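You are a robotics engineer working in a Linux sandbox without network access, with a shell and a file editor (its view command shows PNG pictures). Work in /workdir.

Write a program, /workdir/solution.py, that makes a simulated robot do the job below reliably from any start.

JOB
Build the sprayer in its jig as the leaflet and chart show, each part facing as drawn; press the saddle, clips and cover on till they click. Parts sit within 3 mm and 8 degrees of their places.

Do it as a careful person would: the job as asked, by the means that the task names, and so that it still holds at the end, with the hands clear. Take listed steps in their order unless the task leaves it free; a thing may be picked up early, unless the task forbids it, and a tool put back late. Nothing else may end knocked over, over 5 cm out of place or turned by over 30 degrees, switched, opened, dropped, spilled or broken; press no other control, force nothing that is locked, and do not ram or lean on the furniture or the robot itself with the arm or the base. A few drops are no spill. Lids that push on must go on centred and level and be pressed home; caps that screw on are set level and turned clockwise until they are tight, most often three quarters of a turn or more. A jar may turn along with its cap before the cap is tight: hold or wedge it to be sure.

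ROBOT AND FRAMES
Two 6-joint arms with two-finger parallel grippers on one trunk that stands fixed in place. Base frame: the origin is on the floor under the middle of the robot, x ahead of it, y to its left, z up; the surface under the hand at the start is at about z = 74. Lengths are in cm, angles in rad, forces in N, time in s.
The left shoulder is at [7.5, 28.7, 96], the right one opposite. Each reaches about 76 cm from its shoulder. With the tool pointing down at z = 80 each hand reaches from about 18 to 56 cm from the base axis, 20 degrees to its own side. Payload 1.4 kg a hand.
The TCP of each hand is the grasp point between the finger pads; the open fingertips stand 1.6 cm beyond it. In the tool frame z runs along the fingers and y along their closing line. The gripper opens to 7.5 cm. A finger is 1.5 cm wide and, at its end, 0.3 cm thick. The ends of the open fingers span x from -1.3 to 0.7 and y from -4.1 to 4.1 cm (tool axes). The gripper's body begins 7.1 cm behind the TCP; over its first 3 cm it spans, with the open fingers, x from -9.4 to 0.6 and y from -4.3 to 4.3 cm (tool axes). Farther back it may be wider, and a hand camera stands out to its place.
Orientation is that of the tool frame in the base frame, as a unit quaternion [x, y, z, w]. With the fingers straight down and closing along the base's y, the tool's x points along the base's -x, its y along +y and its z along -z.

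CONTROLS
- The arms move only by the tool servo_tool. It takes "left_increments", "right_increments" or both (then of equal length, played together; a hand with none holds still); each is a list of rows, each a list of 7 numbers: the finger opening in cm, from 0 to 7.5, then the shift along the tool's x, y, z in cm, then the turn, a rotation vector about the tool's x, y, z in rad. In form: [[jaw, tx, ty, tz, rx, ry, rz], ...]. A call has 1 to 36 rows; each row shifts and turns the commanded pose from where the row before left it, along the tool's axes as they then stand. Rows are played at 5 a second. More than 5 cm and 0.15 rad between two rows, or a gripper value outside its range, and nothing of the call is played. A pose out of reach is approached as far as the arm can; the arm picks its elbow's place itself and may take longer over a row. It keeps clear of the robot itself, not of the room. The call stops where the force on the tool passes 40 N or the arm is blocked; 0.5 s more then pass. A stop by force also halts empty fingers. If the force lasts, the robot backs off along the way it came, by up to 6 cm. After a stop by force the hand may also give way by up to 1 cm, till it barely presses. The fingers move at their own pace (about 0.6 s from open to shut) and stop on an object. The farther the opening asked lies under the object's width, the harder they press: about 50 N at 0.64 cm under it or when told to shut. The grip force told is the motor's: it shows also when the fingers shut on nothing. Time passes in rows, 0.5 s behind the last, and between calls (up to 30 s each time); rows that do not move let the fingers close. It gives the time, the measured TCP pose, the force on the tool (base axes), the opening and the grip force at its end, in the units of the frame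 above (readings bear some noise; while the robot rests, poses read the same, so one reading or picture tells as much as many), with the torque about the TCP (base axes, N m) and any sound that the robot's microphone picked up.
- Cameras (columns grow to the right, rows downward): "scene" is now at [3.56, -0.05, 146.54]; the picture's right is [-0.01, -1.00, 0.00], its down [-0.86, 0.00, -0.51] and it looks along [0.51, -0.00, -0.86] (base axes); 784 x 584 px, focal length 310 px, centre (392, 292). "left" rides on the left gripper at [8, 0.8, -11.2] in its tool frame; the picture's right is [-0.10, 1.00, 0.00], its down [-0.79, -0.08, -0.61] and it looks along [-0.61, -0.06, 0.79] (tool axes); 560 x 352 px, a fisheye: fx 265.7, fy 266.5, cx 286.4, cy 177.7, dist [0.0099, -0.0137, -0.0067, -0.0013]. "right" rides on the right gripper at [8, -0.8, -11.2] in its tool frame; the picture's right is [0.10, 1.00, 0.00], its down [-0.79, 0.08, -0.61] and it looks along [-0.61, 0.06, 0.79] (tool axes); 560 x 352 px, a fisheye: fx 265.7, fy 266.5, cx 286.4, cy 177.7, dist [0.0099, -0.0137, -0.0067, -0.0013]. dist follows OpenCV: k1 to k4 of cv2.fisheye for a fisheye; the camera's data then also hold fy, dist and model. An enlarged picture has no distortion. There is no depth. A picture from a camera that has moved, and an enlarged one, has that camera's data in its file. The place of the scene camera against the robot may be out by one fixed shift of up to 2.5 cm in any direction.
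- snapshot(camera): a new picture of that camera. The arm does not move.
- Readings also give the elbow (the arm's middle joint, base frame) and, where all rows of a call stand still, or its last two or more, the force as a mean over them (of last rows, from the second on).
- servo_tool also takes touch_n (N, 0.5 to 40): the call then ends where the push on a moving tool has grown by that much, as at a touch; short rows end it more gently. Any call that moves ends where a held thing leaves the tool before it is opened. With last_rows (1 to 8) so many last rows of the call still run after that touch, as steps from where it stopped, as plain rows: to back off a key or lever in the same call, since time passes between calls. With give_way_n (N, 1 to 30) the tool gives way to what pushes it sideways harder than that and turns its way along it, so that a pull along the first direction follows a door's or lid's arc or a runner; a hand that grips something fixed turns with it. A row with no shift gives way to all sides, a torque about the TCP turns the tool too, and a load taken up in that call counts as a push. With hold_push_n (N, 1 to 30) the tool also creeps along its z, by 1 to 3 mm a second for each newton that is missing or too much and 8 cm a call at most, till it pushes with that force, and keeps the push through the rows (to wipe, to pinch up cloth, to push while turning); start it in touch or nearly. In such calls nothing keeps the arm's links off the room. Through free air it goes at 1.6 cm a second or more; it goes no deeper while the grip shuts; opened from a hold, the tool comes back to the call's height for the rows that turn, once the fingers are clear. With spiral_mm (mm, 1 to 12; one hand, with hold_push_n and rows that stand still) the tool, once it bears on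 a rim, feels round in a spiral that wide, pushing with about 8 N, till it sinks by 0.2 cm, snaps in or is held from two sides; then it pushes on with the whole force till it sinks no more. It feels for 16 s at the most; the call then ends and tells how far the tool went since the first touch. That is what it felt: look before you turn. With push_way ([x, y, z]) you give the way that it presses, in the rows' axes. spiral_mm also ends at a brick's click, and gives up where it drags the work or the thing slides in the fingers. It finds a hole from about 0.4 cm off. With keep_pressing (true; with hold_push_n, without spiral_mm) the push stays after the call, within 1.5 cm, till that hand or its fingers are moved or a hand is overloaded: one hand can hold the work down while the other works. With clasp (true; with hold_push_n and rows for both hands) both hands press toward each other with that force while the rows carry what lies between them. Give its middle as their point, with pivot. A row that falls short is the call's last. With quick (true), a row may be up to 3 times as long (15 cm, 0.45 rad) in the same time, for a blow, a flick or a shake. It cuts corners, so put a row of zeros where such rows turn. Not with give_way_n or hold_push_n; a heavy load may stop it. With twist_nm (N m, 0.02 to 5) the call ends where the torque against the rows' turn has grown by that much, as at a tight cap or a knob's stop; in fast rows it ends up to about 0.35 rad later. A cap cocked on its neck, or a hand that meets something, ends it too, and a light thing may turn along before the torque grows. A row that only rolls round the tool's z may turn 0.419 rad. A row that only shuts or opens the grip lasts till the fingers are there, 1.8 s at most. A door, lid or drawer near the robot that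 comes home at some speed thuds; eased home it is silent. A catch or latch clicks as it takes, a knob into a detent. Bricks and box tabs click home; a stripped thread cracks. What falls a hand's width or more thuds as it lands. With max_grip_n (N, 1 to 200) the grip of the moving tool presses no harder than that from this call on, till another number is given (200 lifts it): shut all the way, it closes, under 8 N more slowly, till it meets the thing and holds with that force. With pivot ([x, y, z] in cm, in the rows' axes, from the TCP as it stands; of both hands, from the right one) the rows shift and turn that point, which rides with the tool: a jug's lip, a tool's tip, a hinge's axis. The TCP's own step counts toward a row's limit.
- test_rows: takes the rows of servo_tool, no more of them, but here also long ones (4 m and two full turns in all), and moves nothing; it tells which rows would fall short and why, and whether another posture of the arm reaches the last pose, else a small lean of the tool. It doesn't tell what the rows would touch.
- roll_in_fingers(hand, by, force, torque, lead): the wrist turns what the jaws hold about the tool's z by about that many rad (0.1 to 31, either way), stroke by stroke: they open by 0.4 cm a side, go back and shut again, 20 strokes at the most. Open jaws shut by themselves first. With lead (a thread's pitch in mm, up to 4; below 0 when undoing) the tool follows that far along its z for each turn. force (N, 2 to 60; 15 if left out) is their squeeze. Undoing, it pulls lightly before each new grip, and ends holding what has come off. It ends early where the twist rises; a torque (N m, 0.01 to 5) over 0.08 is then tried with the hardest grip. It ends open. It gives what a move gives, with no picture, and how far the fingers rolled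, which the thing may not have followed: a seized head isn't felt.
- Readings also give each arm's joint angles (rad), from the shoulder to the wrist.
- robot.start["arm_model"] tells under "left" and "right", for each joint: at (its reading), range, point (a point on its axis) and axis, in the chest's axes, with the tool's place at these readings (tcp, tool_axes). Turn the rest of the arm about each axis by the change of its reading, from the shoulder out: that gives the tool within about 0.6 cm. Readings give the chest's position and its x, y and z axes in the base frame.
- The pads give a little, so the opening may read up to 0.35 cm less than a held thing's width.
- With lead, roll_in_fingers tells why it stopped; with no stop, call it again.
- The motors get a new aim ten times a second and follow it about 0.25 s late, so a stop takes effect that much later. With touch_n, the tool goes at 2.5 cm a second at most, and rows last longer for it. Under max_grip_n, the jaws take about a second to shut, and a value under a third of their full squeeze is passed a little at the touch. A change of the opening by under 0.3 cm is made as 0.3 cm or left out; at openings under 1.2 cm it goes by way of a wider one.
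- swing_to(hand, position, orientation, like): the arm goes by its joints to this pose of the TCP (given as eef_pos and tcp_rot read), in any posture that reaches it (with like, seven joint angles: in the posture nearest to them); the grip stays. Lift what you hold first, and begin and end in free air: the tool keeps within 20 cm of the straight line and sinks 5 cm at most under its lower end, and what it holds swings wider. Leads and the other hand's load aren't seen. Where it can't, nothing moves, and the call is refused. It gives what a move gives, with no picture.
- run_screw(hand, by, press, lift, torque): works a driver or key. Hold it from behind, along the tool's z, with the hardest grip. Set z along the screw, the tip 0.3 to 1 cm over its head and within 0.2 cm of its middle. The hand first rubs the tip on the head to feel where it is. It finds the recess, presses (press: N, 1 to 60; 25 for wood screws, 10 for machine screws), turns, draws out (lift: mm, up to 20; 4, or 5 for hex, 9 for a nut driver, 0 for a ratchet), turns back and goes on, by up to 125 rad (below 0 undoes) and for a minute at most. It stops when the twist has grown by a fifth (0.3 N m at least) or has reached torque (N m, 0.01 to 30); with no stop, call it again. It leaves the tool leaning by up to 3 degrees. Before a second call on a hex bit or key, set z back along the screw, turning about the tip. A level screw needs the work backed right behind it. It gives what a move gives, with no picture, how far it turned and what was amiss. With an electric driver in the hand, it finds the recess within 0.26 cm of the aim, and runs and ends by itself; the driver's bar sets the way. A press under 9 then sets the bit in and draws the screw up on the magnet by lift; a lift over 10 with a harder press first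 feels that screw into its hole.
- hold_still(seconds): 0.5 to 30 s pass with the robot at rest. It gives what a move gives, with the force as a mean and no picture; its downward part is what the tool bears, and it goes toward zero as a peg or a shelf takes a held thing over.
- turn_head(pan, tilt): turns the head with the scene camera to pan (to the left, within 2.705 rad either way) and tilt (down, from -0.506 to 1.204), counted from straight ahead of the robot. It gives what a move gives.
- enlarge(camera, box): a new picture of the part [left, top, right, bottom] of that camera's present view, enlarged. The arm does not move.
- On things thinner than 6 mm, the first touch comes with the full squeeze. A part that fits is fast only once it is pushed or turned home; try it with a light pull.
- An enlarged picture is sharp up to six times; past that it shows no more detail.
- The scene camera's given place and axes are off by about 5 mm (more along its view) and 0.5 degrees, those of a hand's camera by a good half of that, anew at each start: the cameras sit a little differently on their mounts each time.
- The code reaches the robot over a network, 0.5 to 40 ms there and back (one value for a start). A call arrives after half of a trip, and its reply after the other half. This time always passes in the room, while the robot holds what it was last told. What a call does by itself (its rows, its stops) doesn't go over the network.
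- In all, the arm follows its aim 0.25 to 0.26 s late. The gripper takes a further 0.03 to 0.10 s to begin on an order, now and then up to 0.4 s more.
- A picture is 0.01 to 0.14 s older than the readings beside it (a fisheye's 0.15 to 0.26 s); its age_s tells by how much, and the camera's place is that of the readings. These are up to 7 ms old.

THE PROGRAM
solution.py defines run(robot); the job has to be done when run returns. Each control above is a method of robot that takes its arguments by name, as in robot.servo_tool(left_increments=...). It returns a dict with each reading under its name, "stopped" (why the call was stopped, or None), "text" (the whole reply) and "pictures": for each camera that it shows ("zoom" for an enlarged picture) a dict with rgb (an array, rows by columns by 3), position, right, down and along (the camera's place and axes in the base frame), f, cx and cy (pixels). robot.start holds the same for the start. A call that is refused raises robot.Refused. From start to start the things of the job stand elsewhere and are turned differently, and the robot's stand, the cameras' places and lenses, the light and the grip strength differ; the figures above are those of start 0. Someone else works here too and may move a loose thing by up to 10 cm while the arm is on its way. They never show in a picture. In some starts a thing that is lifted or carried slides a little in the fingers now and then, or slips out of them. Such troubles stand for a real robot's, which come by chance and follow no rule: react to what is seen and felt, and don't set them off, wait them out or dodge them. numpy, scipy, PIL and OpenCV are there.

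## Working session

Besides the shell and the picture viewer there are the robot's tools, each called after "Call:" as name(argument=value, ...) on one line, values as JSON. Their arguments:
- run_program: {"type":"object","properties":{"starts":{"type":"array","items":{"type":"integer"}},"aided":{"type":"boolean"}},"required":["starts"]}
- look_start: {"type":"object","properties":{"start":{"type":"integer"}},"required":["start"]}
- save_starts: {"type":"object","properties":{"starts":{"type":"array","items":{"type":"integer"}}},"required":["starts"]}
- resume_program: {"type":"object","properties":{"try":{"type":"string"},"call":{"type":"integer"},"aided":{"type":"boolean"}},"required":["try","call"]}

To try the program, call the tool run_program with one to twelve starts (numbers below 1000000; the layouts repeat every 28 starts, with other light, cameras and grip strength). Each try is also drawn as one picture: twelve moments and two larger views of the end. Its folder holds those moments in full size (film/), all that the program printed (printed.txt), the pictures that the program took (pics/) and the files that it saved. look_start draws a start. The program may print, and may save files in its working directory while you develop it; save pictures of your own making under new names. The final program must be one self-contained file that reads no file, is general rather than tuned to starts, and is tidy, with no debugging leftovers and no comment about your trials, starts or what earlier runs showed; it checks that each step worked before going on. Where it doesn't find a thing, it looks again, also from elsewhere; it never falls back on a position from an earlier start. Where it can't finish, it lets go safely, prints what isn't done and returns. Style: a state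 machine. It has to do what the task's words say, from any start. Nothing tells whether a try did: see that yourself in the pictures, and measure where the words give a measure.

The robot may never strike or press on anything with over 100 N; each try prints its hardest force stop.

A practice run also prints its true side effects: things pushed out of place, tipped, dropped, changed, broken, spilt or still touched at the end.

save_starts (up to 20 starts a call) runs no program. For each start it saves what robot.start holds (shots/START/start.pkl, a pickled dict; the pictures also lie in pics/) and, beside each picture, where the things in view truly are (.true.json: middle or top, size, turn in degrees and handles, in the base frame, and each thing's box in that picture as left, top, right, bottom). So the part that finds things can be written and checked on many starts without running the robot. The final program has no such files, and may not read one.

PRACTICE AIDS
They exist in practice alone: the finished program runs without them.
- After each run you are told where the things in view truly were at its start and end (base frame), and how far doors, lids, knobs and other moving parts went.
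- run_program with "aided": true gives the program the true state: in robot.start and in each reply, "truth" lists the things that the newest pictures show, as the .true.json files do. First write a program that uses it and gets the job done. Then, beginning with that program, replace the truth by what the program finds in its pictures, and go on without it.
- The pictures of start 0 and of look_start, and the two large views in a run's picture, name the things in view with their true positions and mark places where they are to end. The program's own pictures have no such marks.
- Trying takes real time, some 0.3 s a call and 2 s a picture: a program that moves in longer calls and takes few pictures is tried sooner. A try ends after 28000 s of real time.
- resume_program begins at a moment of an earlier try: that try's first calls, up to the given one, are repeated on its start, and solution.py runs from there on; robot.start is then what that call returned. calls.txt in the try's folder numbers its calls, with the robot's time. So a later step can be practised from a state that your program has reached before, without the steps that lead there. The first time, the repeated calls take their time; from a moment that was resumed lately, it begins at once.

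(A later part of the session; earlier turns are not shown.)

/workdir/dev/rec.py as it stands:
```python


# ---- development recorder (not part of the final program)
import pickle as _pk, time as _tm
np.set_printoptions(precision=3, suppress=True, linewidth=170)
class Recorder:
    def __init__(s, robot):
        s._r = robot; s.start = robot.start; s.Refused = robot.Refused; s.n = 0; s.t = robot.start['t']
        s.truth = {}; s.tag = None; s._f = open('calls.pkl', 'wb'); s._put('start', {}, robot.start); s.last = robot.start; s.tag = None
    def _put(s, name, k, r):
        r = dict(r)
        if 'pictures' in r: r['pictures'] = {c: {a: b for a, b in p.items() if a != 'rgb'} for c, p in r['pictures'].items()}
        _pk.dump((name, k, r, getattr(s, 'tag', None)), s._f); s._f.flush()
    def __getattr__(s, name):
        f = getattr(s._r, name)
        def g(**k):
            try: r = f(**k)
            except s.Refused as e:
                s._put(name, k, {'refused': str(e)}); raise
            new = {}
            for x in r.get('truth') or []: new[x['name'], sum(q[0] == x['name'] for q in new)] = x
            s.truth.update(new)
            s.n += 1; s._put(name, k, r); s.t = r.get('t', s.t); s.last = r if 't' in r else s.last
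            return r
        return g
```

```bash
cd /workdir; ls; wc src/*; ls runs | tail -20; cat dev/mk.sh
```

```text
dev
pics
runs
shots
solution.py
src
start0
   125    494   3367 src/a_math.py
   126    675   5682 src/b_solid.py
   293   1954  15032 src/c_fit.py
    68    443   2981 src/d_arm.py
   367   2766  21341 src/e_models.py
   283   1882  15450 src/f_finder.py
   172   1072   9171 src/g_bench.py
   475   3383  26342 src/h_plan.py
   287   1767  15093 src/i_hand.py
   663   3786  33837 src/j_job.py
  2859  18222 148296 total
032_start45
032_start56
032_start58
032_start59
032_start60
032_start68
033_start16
033_start44
034_start35
034_start36
034_start43
034_start45
034_start46
034_start47
034_start57
034_start58
034_start61
034_start62
034_start70
034_start72
#!/bin/bash
# dev build; usage: mk.sh '{"stop":...}'
cd /workdir
echo "${1:-{\}}" > dev/opt.json
rm -f dev/halt
( echo "import os; os.environ['OMP_NUM_THREADS']=os.environ['OPENBLAS_NUM_THREADS']='1'"; cat src/[a-z]_*.py dev/rec.py dev/notes.py ) > solution.py
python3 -c "import ast;ast.parse(open('solution.py').read())" && python3 -m pyflakes solution.py 2>/dev/null | head
```

```bash
cd /workdir; cat src/j_job.py
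```

```text
# ---------------------------------------------------------------- the job

GRIP_FORCE, ARCH_FORCE, PINCH_FORCE = 30, 12, 6
SEATING_FORCE, PRESS_FORCES = 4, (17, 23, 29)
STEP = 0.45


def backed_off(tool, by, up=0.0):
    return shifted(tool, up * EZ - by * tool[:3, 2])


def grip_depth(part, grip):
    """How far the tool has to back off till its fingers are clear of the part."""
    points = apply(inv(grip), skin_points(part.solid))
    near = (np.abs(points[:, 1]) < 4.5) & (points[:, 0] < 1.0) & (points[:, 0] > finger_at(points[:, 2], 1) - 0.4)
    return TIP + 0.5 - points[near, 2].min(initial=0.0)


class Job:
    """The state machine. Each state is a method that returns the next state."""

    def __init__(self, robot):
        self.robot, self.bench = robot, Bench()
        self.arms = {side: Arm(robot, name) for name, side in SIDES.items()}
        self.arm = self.arms[1]
        self.ready = self.inspected = self.holding = self.ending = False
        self.part, self.before = None, ()
        self.move = self.grip = self.first_grip = self.seating = None
        self.tries, self.doubts = Counter(), []

    def run(self, state):
        while state is not None:
            checkpoint(self, state)  #dev
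            try:
                state = state()
            except (Stopped, self.robot.Refused, ValueError):
                note_stop(self)  #dev
                self.ending |= not self.allowed('recover', 8)
                state = self.recover if not self.ending or self.allowed('end', 4) else None
        missing = [part.name for part in self.bench.parts if not part.built]
        if missing:
            print('Not done: ' + ', '.join(missing))
        if self.doubts:
            print('Not surely in place: ' + ', '.join(dict.fromkeys(self.doubts)))
        if not missing and not self.doubts:
            print('The sprayer is built.')

    def allowed(self, what, times):
        """Counts a try at something for the present part, and tells whether it is still within its number."""
        self.tries[self.part and self.part.name, what] += 1
        return self.tries[self.part and self.part.name, what] <= times

    def go(self, side, tool):
        """Takes an empty hand to a pose, with the other one out of its way."""
        relief = self.bench.relief()
        self.arm = self.arms[-side]
        self.arm.park(relief)
        self.arm = self.arms[side]
        self.arm.travel(tool, relief)

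    def clear_hands(self):
        relief = self.bench.relief()
        for self.arm in (self.arm, self.arms[-self.arm.side]):
            self.arm.park(relief)

    def view_from_above(self, point, distance, *wishes):
        """Takes a hand's camera to where it looks freely down at a point; None if there is no such place."""
        found = plan_view(point, self.bench.relief(), distance, (self.arm.side, -self.arm.side), *wishes)
        if found:
            self.arms[found[0]].jaw = 6.0 if distance < 20 else WIDE_OPEN
            self.go(*found)
        return found

    # ------------------------------------------------------------ finding things

    def overview(self):
        """A sharp picture of the whole table, with both hands out of the way."""
        self.clear_hands()
        wide = self.robot.snapshot(camera='scene')['pictures']['scene']
        size = np.array(wide['rgb'].shape[1::-1])
        corners = [[size / 2 + np.array([(i, j), (i + 1, j + 1)]) * size * wide['f'] / 1760 for i in range(-2, 2)]
                   for j in (-1, 0)]
        tiles = [[self.robot.enlarge(camera='scene', box=box.ravel().tolist())['pictures']['zoom'] for box in row]
                 for row in corners]
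        view = View.of(dict(tiles[0][0], rgb=np.vstack([np.hstack([tile['rgb'] for tile in row]) for row in tiles])))
        view.T = View.of(wide).T
        return view

    def set_up(self):
        """Finds the jig, measures both arms against it, and finds the parts."""
        bench = self.bench
        for pan, tilt in ((0, 1.0), (0, 0.92), (0.2, 1.06), (-0.2, 1.06)):
            self.robot.turn_head(pan=pan, tilt=tilt)
            if bench.find_jig(self.overview()):
                break
        else:
            return self.finish
        calibration = Calibration(self.arms, bench)
        for arm in self.arms.values():
            arm.jaw, found = 4.0, 0
            for T in calibration.viewpoints(arm):
                if found < 7:
                    self.go(arm.side, T)
                    found += calibration.observe(arm)
            note('cal', arm.name, found, len(calibration.finger_views))  #dev
            if found < 3:
                return self.set_up if self.allowed('set up', 1) else self.finish
        note('calibration', calibration.unknowns[:12], calibration.unknowns[12:], (calibration.misfits(calibration.unknowns) ** 2).sum(1).round())  #dev
        self.ready = True
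        return self.survey

    def survey(self):
        """Finds where all loose things lie now."""
        view = self.overview()
        self.bench.survey(view)
        note_bench(self, view)  #dev
        return self.choose

    def choose(self):
        """Takes up the leaflet's next part; before the shell, those that have to be moved early."""
        bench = self.bench
        todo = [part for part in bench.parts if not part.built]
        if not todo or self.ending:
            return self.finish
        self.part, self.before = todo[0], ()
        if self.part is bench.shell:
            for i, part in enumerate(todo[1:-1], 1):
                if not part.stays and (part.T is None or must_move_early(part, bench, todo[:i])):
                    self.part, self.before = part, todo[:i]
                    break
        if self.part.T is None:
            return self.search
        if bench.in_shell(self.part):
            return self.plan if self.part.measured else self.check
        return self.inspect if self.part.kind is COVER and not self.inspected else self.plan

    def search(self):
        """Looks over the table for a part; where that fails, at its seat, and from above with a hand's camera."""
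        part, bench = self.part, self.bench
        if not self.allowed('search', 8):
            return self.finish
        self.survey()
        if part.T is None and self.seating and self.allowed('search seat', 1):
            part.T = bench.seat(part)
            return self.check
        places = [bench.jig[:3, 3] + (x, y, 0) for y in (0, 18, -18, 36, -36) for x in (8, -6, -20)]
        for place in [part.last_seen] * (part.last_seen is not None) + places:
            if part.T is not None or part.kind.large:
                break
            place = np.r_[place[:2], TABLE_Z + 2]
            if self.view_from_above(place, 27):
                bench.find_small(self.arm.look(place, 16, []), [part])
                note('scan', place, part.T is not None)  #dev
        part.stays |= part.T is None
        return self.choose if part.T is not None or self.allowed('miss', 2) else self.finish

    def sighted(self, T, anew=True):
        """Where the hand's camera sees the loose part that should be at T; None if it isn't near.

        Anew, and where the view allows it, every way in which the part might lie there is considered.
        """
        part, arm, bench = self.part, self.arm, self.bench
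        kind, others = part.kind, bench.backdrop([part])
        if kind.large:
            view = arm.look(blend(arm.T, T, 0.5)[:3, 3], 13, others)
        else:
            view = arm.look(T[:3, 3], 2 * kind.reach + 1.5, others)
        if part.measured:
            return T if self.anchor(view, T, anew) else None
        if anew and not kind.large and not kind.thin and view.T[2, 2] < -0.4:
            quality, seen = sight(kind, view, T[:3, 3], bench.ground(), 0.15, T)
        else:
            doubt, turns = 0.6 if anew else 0.2, (0.01, 0.01, 0.04) if kind.large else (0.02, 0.02, 0.04 if kind.thin else 0.1)
            info = spread((doubt, doubt, doubt / 2.5), turns)
            if kind.thin and kind.levelled(T)[1] > 0.05:
                info = spread((doubt, doubt, doubt / 2.5), 0.03 + 0.15 * np.eye(3)[1 - kind.flat_axis], T)
            fits = [fit_pose(part.solid, T @ flip, [view], info, 0.35, search=1.6 * doubt)
                    for flip in FLIPS[:4 if anew and kind.thin else 1]]
            fit = fits[np.argmax([bias * fit.count * (fit.score - 0.35) for bias, fit in zip((1.3, 1.1, 1, 1), fits)])]
            quality, seen = fit.score - 0.2, fit.T
        note_fit(self, 'sight', view, part, T, seen, quality)  #dev
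        return kind.nearest_twin(faced(kind, seen, [view]), T) if quality > 0.18 else None

    def anchor(self, view, T, first):
        """Corrects the arm's bias by where a view shows the shell, else all the work; the part in hand is at T."""
        bench, arm, part = self.bench, self.arm, self.part
        others, views = view.others, [view]
        marks = [(bench.work(), bench.jig, [others[0], others[-1]])] * 2
        if bench.shell.built and not part.kind.large:
            marks.insert(0, (SHELL.solid, bench.shell.T, [thing for thing in others if thing[0] is not SHELL.solid]))
            if first:
                views.insert(0, arm.look(blend(T, bench.shell.T, 0.3)[:3, 3], 13, others[:-1]))
        best = (0.0, None)
        for (solid, base, around), doubt in zip(marks, (0.35, 0.35, 1.3)[-len(marks):] if first else (0.12, 0.35)):
            if best[0] < 0.5:
                for each in views:
                    each.others = around + [(part.solid, T)]
                fit = fit_pose(solid, base, views, spread(doubt, doubt / 30), 0.25, arm.T[:3, 3], 1.5 * doubt)
                note_fit(self, 'base', views[0], None, base, fit.T, fit.score, solid, count=fit.count)  #dev
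                if fit.score > best[0] + 0.07:
                    best = fit.score, base @ inv(fit.T)
        view.others = others
        found = best[0] > (0.3 if part.kind is COVER else 0.37)
        if found:
            arm.correct(best[1], view)
        return found

    def inspect(self):
        """Measures how the shell has shifted in the jig, as the cover will hide most of it."""
        bench, self.inspected = self.bench, True
        if self.view_from_above(bench.shell.middle(), 27):
            bench.follow_shell(self.arm.look(bench.shell.middle(), 15, []))
        return self.choose

    # ------------------------------------------------------------ picking a part up

    def plan(self):
        """Chooses the part's next move; one that sits badly and has no better grip is taken back as it was put in."""
        part, bench = self.part, self.bench
        if not self.allowed('plan', 14):
            return self.finish
        source, move = plan_pick(part, bench, self.before)
        if part.measured and self.seating and (move is None or move.rough) and self.allowed('take back', 2):
            tool = shifted(self.seating.target @ self.seating.grip, -0.1 * EZ)
            source, move = part.T, self.seating._replace(grip=inv(part.T) @ tool, stop='aside')
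        self.move = move
        note_move(self, source)  #dev
        if self.move is None:
            if not part.kind.large and not bench.in_shell(part) and self.allowed('sweep', 4) and plan_sweep(part, bench):
                return self.sweep
            if self.before and not self.allowed('no early plan', 1):
                part.stays = True
                return self.choose
            if part.measured and part.kind.apart(part.T, bench.seat(part))[0] < 0.5:
                self.doubts.append(part.name)
                return self.accept
            part.lose()
            return self.search if self.allowed('no plan', 2) else self.finish
        part.T, self.grip = source, self.move.grip
        return self.approach

    def sweep(self):
        """Draws a part that no grip reaches toward an arm, with the fingertips bearing on it."""
        part, bench = self.part, self.bench
        side, start, _ = plan_sweep(part, bench)
        self.arms[side].jaw = 4.0
        self.go(side, backed_off(start, 3.0, 1.5))
        seen = self.sighted(part.T)
        part.T = part.T if seen is None else seen
        found = seen is not None and plan_sweep(part, bench)
        if found:
            side, start, end = found
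            note('sweep', _desc(side, start), _desc(side, end))  #dev
            self.arms[side].jaw = PRESS_GAP
            self.go(side, shifted(start, 1.5 * EZ))
            self.arm.settle(shifted(start, 1.0 * EZ), 0.15, 0.3)
            for goal in (shifted(start, -0.6 * EZ), shifted(end, -0.8 * EZ), shifted(end, 3 * EZ)):
                self.arm.line(goal, 0.7)
                note('  at', (self.arm.T - goal)[:3, 3], self.arm.force, true_of(self, part.name))  #dev
        part.lose()
        return self.search

    def opening(self, tool):
        """The widest opening for which there is room round the part."""
        relief, least = self.bench.relief(), self.move.width + 2 * (0.3 if self.move.stop == 'aside' else PICK_SPARE)
        extras = [more for more in (0.25, 0.5) if relief.sunk(apply(tool, finger_cloud(least, more + 0.25)), 0.2) < 0]
        return min(WIDE_OPEN, least + 2 * max(extras, default=0))

    def approach(self):
        """Brings the open fingers round the part, sighting it twice on the way."""
        part, depth = self.part, grip_depth(self.part, self.grip)
        arm = self.arms[self.move.side]
        arm.jaw = self.opening(part.T @ self.grip)
        self.go(arm.side, backed_off(part.T @ self.grip, depth + 2.5, 1.0))
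        for last in (False, True):
            seen = self.sighted(part.T, not last)
            if seen is None:
                part.failures.append((arm.side, self.grip))
                return self.look_again
            shift, angle = part.kind.apart(seen, part.T)
            part.T = seen
            if shift > 1.0 or angle > 0.2:
                return self.plan
            arm.reach(backed_off(seen @ self.grip, depth), 0.1 if last else 0.3, 0.35)
        arm.reach(part.T @ self.grip, 0.08, 0.1)
        miss = (arm.T - part.T @ self.grip)[:3, 3]
        note('reach', miss, arm.force, 'open', arm.jaw - self.move.width)  #dev
        if 0.15 < miss[2] < 0.55 and norm(miss[:2]) > 0.15:
            arm.relax()
            part.T = shifted(part.T, miss[2] * EZ)
            arm.reach(shifted(part.T @ self.grip, 0.1 * EZ), 0.08, 0.15)
            miss = (arm.T - part.T @ self.grip)[:3, 3]
            note('reach again', miss, arm.force)  #dev
        return self.grasp if norm(miss) < 0.45 else self.let_go

    def look_again(self):
        """Looks down at a part that wasn't recognised; if it isn't there, it is searched for."""
        part = self.part
        seen = self.view_from_above(part.middle(), 27 if part.kind.large else 19) and self.sighted(part.T)
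        if seen is None:
            self.bench.dismiss(part)
            return self.search
        part.T = seen
        return self.plan

    def gripping(self):
< truncated lines 309-380 >
...lf.move.stop != 'seat':
            return 0.0
        seat = self.part.kind.nearest_twin(self.bench.seat(self.part), self.move.target)
        fingers = apply(seat @ self.grip, finger_cloud(self.move.width, 0.1))
        least, planned = 0.25 * self.part.kind.snaps + 0.15 * (self.part.kind is COVER), (self.move.target - seat)[2, 3]
        return float(np.clip(self.bench.relief([self.part]).sunk(fingers) + 0.1, least, planned + 0.6))

    def mouth(self):
        """How far above its place the part begins to enter it."""
        return self.part.kind.entry if self.move.stop in ('seat', 'slot') else 0.0

    def tool_for(self, offset):
        """The tool's pose that has the held part at its place, or so far from it."""
        held = self.held()
        place = self.bench.seat(self.part) if self.move.stop == 'seat' else self.move.target
        return self.part.kind.nearest_twin(shifted(place, offset), held) @ self.grip

    def carry(self):
        part, arm, move = self.part, self.arm, self.move
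        goal = shifted(move.target, (self.mouth() + 1.3) * EZ) @ self.grip
        if move.stop == 'table':
            goal = shifted(move.target, 1.5 * EZ) @ move.grip
        elif not reachable(arm.side, move.target @ self.grip @ LEANS[:len(LEANS) * 3 // 4]).any():
            return self.lay_aside
        arm.travel(goal, self.bench.relief([part]), apply(inv(self.grip), skin_points(part.solid)[::3]))
        return self.put_down if move.stop == 'table' else self.align

    def lay_aside(self):
        """Plans to put the held part down, so that it can be taken better."""
        part, arm = self.part, self.arm
        part.failures.append((arm.side, self.move.grip))
        arm.line(shifted(arm.T, 3 * EZ))
        in_hand, move = plan_put_down(part, self.bench, arm.side, self.grip)
        if move is None or not self.allowed('lay aside', 4):
            move = self.move._replace(target=part.T, grip=self.grip, stop='slot' if part.kind.thin else 'table')
        else:
            self.grip = self.first_grip = inv(in_hand)
        self.move = move
        note_move(self, self.held())  #dev
        return self.carry

    def align(self):
        """Brings the part just over the mouth of its place."""
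        part, arm, anchored = self.part, self.arm, False
        for looks in range(4):
            view = self.look_at_load()
            if not self.measure_grip(view, 0.3) and not looks and self.allowed('unseen', 1):
                return self.lay_aside
            anchored |= self.anchor(view, self.held(), not anchored)
            goal = arm.attainable(self.tool_for((0.35 + max(self.mouth(), self.rise())) * EZ))
            error = twist_between(arm.T, goal, self.held()[:3, 3])
            note('align', error[:3], error[3:] / DEG)  #dev
            if looks > 1 and error[2] < -0.7 and self.allowed('held up', 2):
                arm.relax()
                return self.lay_aside
            arm.settle(goal, 0.05, 0.3)
            if norm(error[:2]) < 0.15 and abs(error[2]) < 0.5 and norm(error[3:]) * part.kind.reach < 0.25:
                break
        return self.lay_aside if not anchored and self.move.stop == 'seat' and self.allowed('adrift', 1) else self.insert

    def lower(self, aside, rise):
        """Lowers the part in short steps, and tells how far above its place it stays.

        It is steered on the way till its place guides it; from there on it goes straight down.
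        """
        arm, closing = self.arm, self.part.kind is COVER
        goal, guided = self.tool_for(aside + rise * EZ), self.mouth() - (0.3 if closing else 0.65) - rise
        left, stalls = (arm.T - goal)[2, 3], 0
        while left > 0.07 and stalls < 2:
            step = STEP if left > guided else left
            over = goal if left > guided else shifted(arm.T, -left * EZ)
            arm.line(shifted(over, max(left - step, -0.1) * EZ), 0.2 if closing else 0.5)
            if (arm.T - goal)[2, 3] > max(guided, 0.07):
                arm.steer(goal, 0.09)
            stalls += left - (arm.T - goal)[2, 3] < 0.3 * min(step, left)
            left = (arm.T - goal)[2, 3]
            note('  step', (arm.T - goal)[:3, 3], arm.force)  #dev
        for _ in range(2):
            if (arm.T - goal)[2, 3] > 0.25 and arm.force[2] < 4:
                arm.push(-1.5 * EZ, arm.T[:3, 3])
                note('  push', (arm.T - goal)[:3, 3], arm.force)  #dev
        view = self.look_at_load()
        self.measure_grip(view, 0.3)
        self.anchor(view, self.held(), False)
        note('inserted rise', rise, (arm.T - self.tool_for(np.zeros(3)))[:3, 3])  #dev
        return (arm.T - self.tool_for(np.zeros(3)))[2, 3]

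    def insert(self):
        """Puts the part in; where it catches, it is tried a little aside, mostly along the camera's sight."""
        arm, kind, rise, self.inspected = self.arm, self.part.kind, self.rise(), False
        ahead = unit((self.held() - arm.camera())[:3, 3] * (1, 1, 0))
        deep_enough = max(rise + (0.2 if kind in ARCHES else 0.27), 0 if kind.large else self.mouth() - 0.65, 0.6 * (not self.mouth()))
        offsets = [(0, 0), (0.22, 0), (-0.22, 0), (0, 0.16), (0, -0.16), (0.45, 0), (-0.45, 0)]
        if kind.thin and self.move.width < 1:
            offsets = [(0, 0), (-0.25, 0), (0.25, 0), (-0.5, 0), (0.5, 0), (0, 0.16), (0, -0.16), (-0.75, 0), (0.75, 0)]
        for along, across in offsets:
            aside = along * ahead + across * np.cross(EZ, ahead)
            if along or across:
                arm.relax()
                arm.line(shifted(arm.T, 0.4 * EZ), 0.6)
                arm.settle(self.tool_for(aside + (0.35 + max(self.mouth(), rise)) * EZ), 0.05, 0.3)
            if self.lower(aside, rise) < deep_enough:
                return self.release
        arm.relax()
        return self.lay_aside if self.allowed('caught', 2) else self.release

    def put_down(self):
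        """Sets the part on a level spot."""
        part, arm, target = self.part, self.arm, self.move.target
        self.measure_grip(self.look_at_load(), 0.3)
        tool = target @ self.move.grip
        T = part.kind.nearest_twin(tool @ inv(self.grip), target)
        level = part.kind.levelled(T)[0] if part.kind.levelled(target)[1] < 0.05 else T
        floor = apply(target, part.solid.corners)[:, 2].min()
        goal = part.kind.lying(level[:3, :3], (*level[:2, 3], floor)) @ inv(T) @ tool
        goal = goal if reachable(arm.side, goal) else tool
        arm.reach(shifted(goal, 0.5 * EZ), 0.3, 0.3)
        arm.line(shifted(goal, -0.2 * EZ), 0.5)
        note('down', twist_between(arm.T, goal, goal[:3, 3]), arm.force)  #dev
        return self.release

    def release(self):
        """Opens the fingers as far as there is room, and backs off along them."""
        part, arm, width = self.part, self.arm, self.move.width
        part.T, tool, relief = self.held(), arm.T, self.bench.relief([part])
        spares = [spare for spare in (0.3, PICK_SPARE) if relief.sunk(apply(tool, finger_cloud(width, spare + 0.15))) < 0]
        arm.relax()
        self.holding = False
        self.seating = self.move._replace(grip=self.grip, target=part.T) if self.move.stop == 'seat' else None
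        arm.set_jaw(width + 2 * max(spares, default=RELEASE_SPARE))
        note('released', arm.gap, (arm.T - tool)[:3, 3])  #dev
        depth = grip_depth(part, self.grip)
        arm.line(backed_off(tool, depth), 0.8)
        arm.line(backed_off(tool, depth + 1.5, 1.0))
        note_truth(self)  #dev
        return self.check if self.move.stop == 'seat' else self.relocate

    # ------------------------------------------------------------ checking, mending and pressing

    def look_at_part(self):
        """A view of the part in work, made true by the shell or the jig; none if they aren't seen."""
        part, arm = self.part, self.arm
        view = arm.look(blend(arm.T, part.T, 0.7 if part.kind.large else 1)[:3, 3],
                        14 if part.kind.large else max(4.5, part.kind.reach + 2), self.bench.backdrop([part]))
        return [view] if self.anchor(view, part.T, True) else []

    def fit_in_shell(self, views):
        """The pose of the part in work that fits these views best; if it isn't at its seat, it may be turned."""
        part = self.part
        seat = part.kind.nearest_twin(self.bench.seat(part), part.T)
        starts = [(part.T, 0.6)] + [(seat, 0)] * (part.kind.apart(part.T, seat)[0] < 3)
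        fits = [fit_pose(part.solid, T, views, spread(0.3, 0.12), 0.3, search=search) for T, search in starts]
        if max(fit.score for fit in fits) < 0.55 and not part.kind.large:
            T = starts[-1][0]
            fits += [fit_pose(part.solid, moved(T, np.r_[0, 0, 0.2, angle * axis], T[:3, 3]), views, spread(0.5, 0.2), 0.45, search=0.7)
                     for axis in T[:3, :3].T for angle in (-0.6, -0.3, 0.3, 0.6)]
        fit = max(fits, key=lambda fit: fit.score)
        return fit._replace(T=faced(part.kind, fit.T, views))

    def check(self):
        """Measures from two or three sides how the part lies in its seat."""
        part, bench, kind = self.part, self.bench, self.part.kind
        if not self.allowed('check', 14):
            return self.finish
        near_hand = norm((self.arm.T - part.T)[:3, 3]) < (16 if kind.large else 9)
        views, fit = self.look_at_part() if near_hand else [], None
        for looks in range(3):
            rays = [unit(part.T[:3, 3] - view.T[:3, 3]) for view in views]
            facing = part.T[:3, kind.flat_axis] * kind.thin
            if self.view_from_above(part.middle(), 27 if kind.large else 19, rays, facing):
                views = self.look_at_part() + views
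            if len(views) < 2:
                continue
            fit = self.fit_in_shell(views)
            shift, angle = kind.apart(fit.T, bench.seat(part))
            for k, view in enumerate(views): note_fit(self, 'placed%d' % k, view, part, kind.nearest_twin(bench.seat(part), fit.T), fit.T, fit.score, count=fit.count, quiet=k)  #dev
            note('CHECK', part.name, shift, angle / DEG)  #dev
            leeway = 1.6 if part.clicked else 1.0 if len(views) < 3 else 1.3
            if fit.score > 0.42 and shift < 0.2 * leeway and angle < (5.5 + 3 * (kind is JET)) * DEG * leeway ** 0.7:
                part.T = fit.T
                return self.press if kind.snaps and not part.clicked and self.allowed('press', 3) else self.accept
            if len(views) > 2 or fit.score > 0.5 and kind.snaps and not part.clicked:
                break
        if fit is None or fit.score < 0.35:
            bench.dismiss(part)
            return self.search
        part.T, part.measured = fit.T, True
        return self.mend

    def mend(self):
        """Chooses how to set right a part that doesn't sit well: by a pinch, a press, or a new grip."""
        part, seat = self.part, self.bench.seat(self.part)
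        aside, angle = norm((part.T - seat)[:2, 3]), part.kind.apart(part.T, seat)[1]
        if part.clicked and not part.kind.large:
            self.doubts.append(part.name)
            return self.accept
        if aside < 0.45 and angle < 30 * DEG:
            turned = abs(rotvec(part.kind.nearest_twin(part.T, seat) @ inv(seat))[2]) > 0.5 * angle
            if part.kind is JET and self.seating and turned and self.allowed('pinch', 2):
                return self.pinch
            if angle < 20 * DEG and self.allowed('press', 3):
                return self.press
        return self.plan

    def pinch(self):
        """Squares the part by shutting the fingers lightly where they let go of it."""
        self.move, self.grip = self.seating, self.seating.grip
        part, tool, arm = self.part, self.move.target @ self.grip, self.arms[self.move.side]
        depth, arm.jaw = grip_depth(part, self.grip), self.move.width + 2 * PICK_SPARE
        self.go(arm.side, backed_off(tool, depth + 1.5, 1.0))
        self.look_at_part()
        arm.reach(backed_off(tool, depth), 0.2, 0.3)
        arm.reach(tool, 0.08, 0.15)
        arm.set_jaw(0, PINCH_FORCE)
        note('pinch', arm.gap)  #dev
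        return self.release

    def press(self):
        """Presses the part down with the fingertips: one that snaps till it clicks, any other lightly."""
        part, bench, kind = self.part, self.bench, self.part.kind
        T = kind.nearest_twin(part.T, bench.seat(part))
        for spot in kind.press_at:
            point = apply(T, spot)
            across = T[:3, kind.flat_axis] * (kind in ARCHES)
            found = not part.clicked and plan_press(point, bench.relief(), across, part.presses)
            if not found:
                continue
            part.presses.append(found)
            side, tool = found
            arm = self.arms[side]
            arm.jaw = PRESS_GAP
            self.go(side, shifted(tool, 2 * EZ))
            note('press', arm.name, _desc(side, tool))  #dev
            self.look_at_part()
            for force in PRESS_FORCES if kind.snaps else [SEATING_FORCE]:
                if not part.clicked:
                    arm.reach(shifted(tool, 0.5 * EZ), 0.06, 0.2)
                    arm.line(shifted(tool, -0.1 * EZ), 0.5)
                    note('touch', (arm.T - tool)[:3, 3], arm.force)  #dev
                    part.clicked = arm.press(point, force) and kind.snaps
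                    arm.line(shifted(tool, 2 * EZ))
                    note_truth(self)  #dev
        self.arm.set_jaw(4.0)
        return self.check

    def accept(self):
        part, bench = self.part, self.bench
        part.T, part.built = part.T if part is bench.shell else bench.seat(part), True
        if part.kind.snaps and not part.clicked:
            self.doubts.append(part.name)
        self.seating = None
        note_truth(self, True)  #dev
        return self.choose

    # ------------------------------------------------------------ troubles and the end

    def recover(self):
        """After a move that was stopped: lifts the hand, and goes on with its load or looks for the part."""
        part, arm, bench = self.part, self.arm, self.bench
        arm.resume()
        if self.holding and self.gripping():
            arm.line(shifted(arm.T, 1.5 * EZ))
            return self.carry if self.allowed('carry on', 1) and not self.ending else self.lay_aside
        if self.holding:
            T, self.holding = self.held(), False
            part.T = shifted(T, bench.relief([part]).sunk(apply(T, part.solid.corners)) * EZ)
        arm.line(backed_off(arm.T, 2.0, 2.0))
        if not self.ready:
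            return self.finish if self.ending else self.set_up
        if part is not None and part.T is not None and not part.built:
            part.measured = False
            if not bench.in_shell(part):
                part.lose()
        return self.choose

    def finish(self):
        self.clear_hands()


def run(robot):
    robot = Recorder(robot)  #dev
    if resumed(robot): return  #dev
    job = Job(robot)
    job.run(job.set_up)
```

```bash
cd /workdir; sed -n 305,384p src/j_job.py; cat src/g_bench.py
```

```text
        part.T = seen
        return self.plan

    def gripping(self):
        least = 0 if self.move.rough else self.move.width - (0.5 if self.part.kind.snaps else 0.33)
        return max(least, 0.015) < self.arm.gap < self.move.width + 0.1

    def grasp(self):
        part, arm = self.part, self.arm
        planned = inv(self.grip)
        off = twist_between(planned, inv(arm.T) @ part.T, np.zeros(3))
        self.grip = self.first_grip = inv(moved(planned, off * (1, 0, 1, 0, 1, 0), np.zeros(3)))
        arm.set_jaw(0, ARCH_FORCE if part.kind in ARCHES else GRIP_FORCE)
        note('gap', arm.gap, self.move.width, 'F', arm.force)  #dev
        if not self.gripping():
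            return self.let_go
        self.holding, part.measured = True, False
        arm.line(shifted(arm.T, 2.5 * EZ))
        if self.measure_grip(self.look_at_load(), 0.6, not part.kind.thin) or self.move.rough:
            askew = part.kind.apart(inv(self.grip), planned)[1] > 0.2 and not part.kind.large
            return self.lay_aside if self.move.stop == 'aside' or askew and self.move.stop == 'seat' else self.carry
        arm.line(shifted(arm.T, -2.2 * EZ))
        return self.let_go

    def let_go(self):
        """Gives up a grip; the part is then sighted anew."""
        arm, tool = self.arm, self.arm.T
        self.holding = False
        self.part.failures.append((arm.side, self.move.grip))
        arm.relax()
        arm.set_jaw(max(arm.gap, self.move.width) + 2 * PICK_SPARE)
        arm.line(backed_off(tool, grip_depth(self.part, self.grip) + 1.5, 1.0))
        return self.relocate

    def relocate(self):
        part = self.part
        part.measured = False
        if not self.bench.in_shell(part):
            seen = self.sighted(part.T)
            if seen is None:
                part.lose()
            part.T = seen
        return self.survey if part is self.bench.shell and self.tries[part.name, 'caught'] else self.choose

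    def held(self):
        return self.arm.T @ inv(self.grip)

    def look_at_load(self):
        part, arm = self.part, self.arm
        middle = blend(arm.T, self.held(), 0.5 if part.kind.large else 1)[:3, 3]
        return arm.look(middle, 13 if part.kind.large else max(4.5, part.kind.reach + 1.5), self.bench.backdrop([part]))

    def measure_grip(self, view, search, may_turn=False):
        """Measures how the part lies in the fingers, where it may have slid, and tells whether it is seen there."""
        part, arm, T = self.part, self.arm, self.held()
        tcp, square, pitch = arm.T[:3, 3], *((0.03, 0.1) if part.kind.large else (0.01, 0.015))
        info = spread(0.3, 0.2) if self.move.rough else spread((0.12, 0.03, 0.12), (square, pitch, square), arm.T)
        fit = fit_pose(part.solid, T, [view], info, 0.3, tcp, search, arm.T @ inv(self.first_grip))
        if fit.score < (0.45 if may_turn else 0.3):
            info = spread((0.4, 0.03, 0.4), (square, 0.15 if may_turn else pitch, square), arm.T)
            angles = (0, -0.25, 0.25, -0.5, 0.5) if may_turn else (0,)
            starts = [moved(T, np.r_[0, 0, 0, angle * arm.T[:3, 1]], tcp) for angle in angles]
            slid = max((fit_pose(part.solid, start, [view], info, 0.35, tcp, 1.2) for start in starts), key=lambda fit: fit.score)
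            if slid.score > max(0.45, fit.score + 0.17) and slid.count > 0.7 * fit.count:
                note('SLID', fit.score, slid.score)  #dev
                fit, self.first_grip = slid, inv(slid.T) @ arm.T
        note_fit(self, 'held', view, part, T, fit.T, fit.score, count=fit.count)  #dev
        if fit.score > 0.3:
            self.grip = inv(fit.T) @ arm.T
        return fit.score > 0.16

    # ------------------------------------------------------------ putting it in

    def rise(self):
        """How far above its seat the part is to be let go, so that neither it nor the fingers bear on anything."""
        if self.move.stop != 'seat':
            return 0.0
        seat = self.part.kind.nearest_twin(self.bench.seat(self.part), self.move.target)
        fingers = apply(seat @ self.grip, finger_cloud(self.move.width, 0.1))
        least, planned = 0.25 * self.part.kind.snaps + 0.15 * (self.part.kind is COVER), (self.move.target - seat)[2, 3]


# ---------------------------------------------------------------- what is believed of the bench

ROBOT_FRONT, ROBOT_PLATE_Z = 19.5, 91.0


class Part:
    """One part of the sprayer: where it is, if that is known, and whether it is built in."""

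    def __init__(self, name, kind):
        self.name, self.kind, self.solid = name, kind, kind.solid
        self.T, self.last_seen, self.measured = None, None, False
        self.built, self.clicked, self.stays = False, False, False
        self.failures, self.presses = [], []

    def middle(self):
        return apply(self.T, self.solid.middle)

    def lose(self):
        self.T, self.last_seen, self.measured = None, self.last_seen if self.T is None else self.middle(), False


class Bench:
    """The jig, the kitting boards, the parts, and what stands behind them."""

    def __init__(self):
        self.parts = [Part(name, kind) for name, kind in LEAFLET]
        self.shell = self.parts[0]
        self.jig, self.boards = None, {}
        self.scene_camera, self.ghosts = None, []
        self.top, self.walls = None, Relief().height
        self.walls[:round((ROBOT_FRONT - Relief.LOW[0]) / Relief.CELL)] = ROBOT_PLATE_Z

    def seat(self, part):
        """The pose that a part has when it is built in."""
        shell = self.shell.T if self.shell.built else self.jig @ pose(at=SHELL_IN_JIG)
        return shell @ pose(at=SEATS.get(part.name, (0, 0, 0)))

    def things(self, but=()):
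        return ([(JIG, self.jig)] * (self.jig is not None) + [(KITTING_BOARDS[side], T) for side, T in self.boards.items()]
                + [(p.solid, p.T) for p in self.parts if p.T is not None and p not in but])

    def backdrop(self, but=()):
        return [(TABLE, pose())] + self.things(but)

    def relief(self, but=(), built=()):
        """The height of everything, with some parts left out and some as if they were built in."""
        relief = Relief(self.things(but) + [(p.solid, self.seat(p)) for p in built])
        np.maximum(relief.height, self.walls, out=relief.height)
        return relief

    def work(self):
        """The jig with all that is built in it, as one solid in the jig's frame."""
        return Solid(JIG.pieces + [piece.placed(inv(self.jig) @ part.T)
                                   for part in self.parts if part.built for piece in part.solid.pieces])

    def follow_shell(self, view):
        """Shifts the shell, and all that is in it, to where a hand's camera sees it in the jig."""
        hand, pivot, fits = view.others[-1], self.shell.T[:3, 3], []
        for solid, T, info, search in ((SHELL.solid, self.shell.T, spread(0.4, 0.012), 0.8),
                                       (JIG, self.jig, spread((0.2, 0.2, 0.02), (0.001, 0.001, 0.01)), 0.3)):
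            view.others = [thing for thing in self.backdrop() if thing[0] is not solid] + [hand]
            fits.append(fit_pose(solid, T, [view], info, 0.25, pivot, search))
            change = T @ inv(fits[-1].T)
            view.T = change @ view.T
        note('SHELL', fits[0].score, fits[1].score, twist_between(self.shell.T, change @ self.shell.T, pivot) / (1, 1, 1, DEG, DEG, DEG))  #dev
        for part in self.parts:
            if part.built and min(fit.score for fit in fits) > 0.45:
                part.T = change @ part.T

    def ground(self):
        """What a small part can come to lie on."""
        plates = [(Solid(KITTING_BOARDS[side].pieces[:1]), T) for side, T in self.boards.items()]
        return Relief([(JIG, self.jig)] + plates + [(p.solid, p.T) for p in self.parts
                                                    if p.T is not None and (p.kind.large or p.built)])

    def on_table(self, points):
        """How far inside the table's free top each point lies."""
        index = np.rint((points[..., :2] - Relief.LOW) / Plan.CELL).astype(int)
        index = np.clip(index, 0, np.array(self.top.shape) - 1)
        return self.top[index[..., 0], index[..., 1]]

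    def find_jig(self, view):
        """Finds the jig in the scene camera's view and takes it as the measure of level and height."""
        plan = Plan(view)
        fits = plan.find(JIG, TABLE_Z + PLATE, np.arange(-30, 31, 5) * DEG, np.zeros(plan.table.shape, bool),
                         [(TABLE, pose())], spread((2, 2, 1.5), (0.01, 0.01, 0.06)))
        if not fits or fits[0].score < 0.4:
            return False
        seen = fits[0].T
        jig = moved(seen, np.r_[0, 0, 0, rotvec(aligning(seen[:3, 2], EZ))], view.T[:3, 3])
        self.jig = shifted(jig, EZ * (TABLE_Z + PLATE - jig[2, 3]))
        self.scene_camera = inv(seen) @ view.T
        return True

    def find_large(self, view):
        """Finds the loose large things and the free part of the table's top."""
        plan = Plan(view)
        self.boards = {}
        loose = [p for p in self.parts if p.kind.large and not p.built]
        for part in loose:
            part.T = None
        taken = plan.cover(np.zeros(plan.table.shape, np.uint8), JIG, self.jig)

        def best_fits(solid):
            fits = plan.find(solid, TABLE_Z - solid.lo[2], np.arange(0, 360, 6) * DEG, taken,
                             self.backdrop(), spread((1.5, 1.5, 0.3), (0.03, 0.03, 0.06)))
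            return [fit._replace(T=settled(solid, fit.T, view.T[:3, 3], Relief())) for fit in fits[:1] if fit.score > 0.55]

        for part in loose[::-1]:
            for fit in best_fits(part.solid):
                part.T = fit.T
                plan.cover(taken, part.solid, fit.T)
        for _ in KITTING_BOARDS:
            options = [(fit, side) for side, solid in KITTING_BOARDS.items() if side not in self.boards for fit in best_fits(solid)]
            if options:
                fit, side = max(options, key=lambda option: option[0].score)
                level = pose(aligning(fit.T[:3, 2], EZ) @ fit.T[:3, :3], (*fit.T[:2, 3], TABLE_Z + 0.8))
                self.boards[side] = fit_pose(KITTING_BOARDS[side], level, [view.around(level[:3, 3], 16)],
                                             spread((1, 1, 0.01), (1e-3, 1e-3, 0.03))).T
                plan.cover(taken, KITTING_BOARDS[side], fit.T)
        if self.top is None:
            self.outline(plan.table | (taken > 0), plan)

    def outline(self, free, plan):
        """Takes the free top from a map of it; what borders on it at the back is kept clear of."""
        free = cv2.morphologyEx(free.astype(np.uint8), cv2.MORPH_CLOSE, np.ones((5, 5)))
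        free = cv2.morphologyEx(free, cv2.MORPH_OPEN, np.ones((7, 7)))
        edge = max(cv2.findContours(free, cv2.RETR_EXTERNAL, cv2.CHAIN_APPROX_SIMPLE)[0], key=cv2.contourArea)
        free = cv2.drawContours(np.zeros_like(free), [edge], -1, 1, cv2.FILLED)
        free = cv2.morphologyEx(free, cv2.MORPH_CLOSE, np.ones((17, 17)))
        inside, outside = (cv2.distanceTransform(mask, cv2.DIST_L2, 3) * plan.CELL for mask in (free, 1 - free))
        behind = outside * (plan.x[:, None] > 55)
        self.top = inside - outside - 10 * behind
        walls = (TABLE_Z + np.minimum(4 * behind, 30)).astype(np.float32)
        self.walls = np.maximum(self.walls, cv2.resize(walls, self.walls.shape[::-1]))

    def find_small(self, view, parts):
        """Looks for these lost small parts in a view, on the table and then along its edge."""
        view.others = self.backdrop()
        slots = {kind: self.boards[side] @ pose(at=place) for kind, (side, place) in SLOTS.items() if side in self.boards}
        for where in (lambda points: self.on_table(points) > 0, lambda points: abs(self.on_table(points) + 1) < 1.5):
            parts = [part for part in parts if part.T is None]
            known = [(p.solid, p.T) for p in self.parts if p.T is not None and not p.kind.large]
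            found = find_parts([part.kind for part in parts], view, self.ground(), where, known, self.ghosts, slots)
            for part, seen in zip(parts, found):
                part.T = seen and seen.T

    def survey(self, view):
        """Finds the loose things in the scene camera's view; parts that are still where they were are kept."""
        view.T = self.jig @ self.scene_camera
        self.find_large(view)
        small = [p for p in self.parts if not p.kind.large and not p.built and not p.measured]
        for part in small:
            if part.T is not None:
                close = view.around(part.T[:3, 3], 2 * part.kind.reach + 1)
                close.others = self.backdrop([part])
                if fit_pose(part.solid, part.T, [close], spread(0.4, 0.03), 0.3, search=0.8, most=300).score < 0.5:
                    part.lose()
        self.find_small(view, [part for part in small if part.T is None])

    def dismiss(self, part):
        """Forgets where a part was believed to be, and trusts the like of that sighting less."""
        self.ghosts.append((part.kind, part.T[:3, 3]))
        part.lose()

    def in_shell(self, part):
        """Whether a part lies in or on the shell in the jig."""
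        if part is self.shell or not self.shell.built:
            return False
        return Relief([(SHELL.solid, self.shell.T)]).under(part.T[:3, 3], 0.2) > TABLE_Z and part.T[2, 3] > TABLE_Z + 2.5
```

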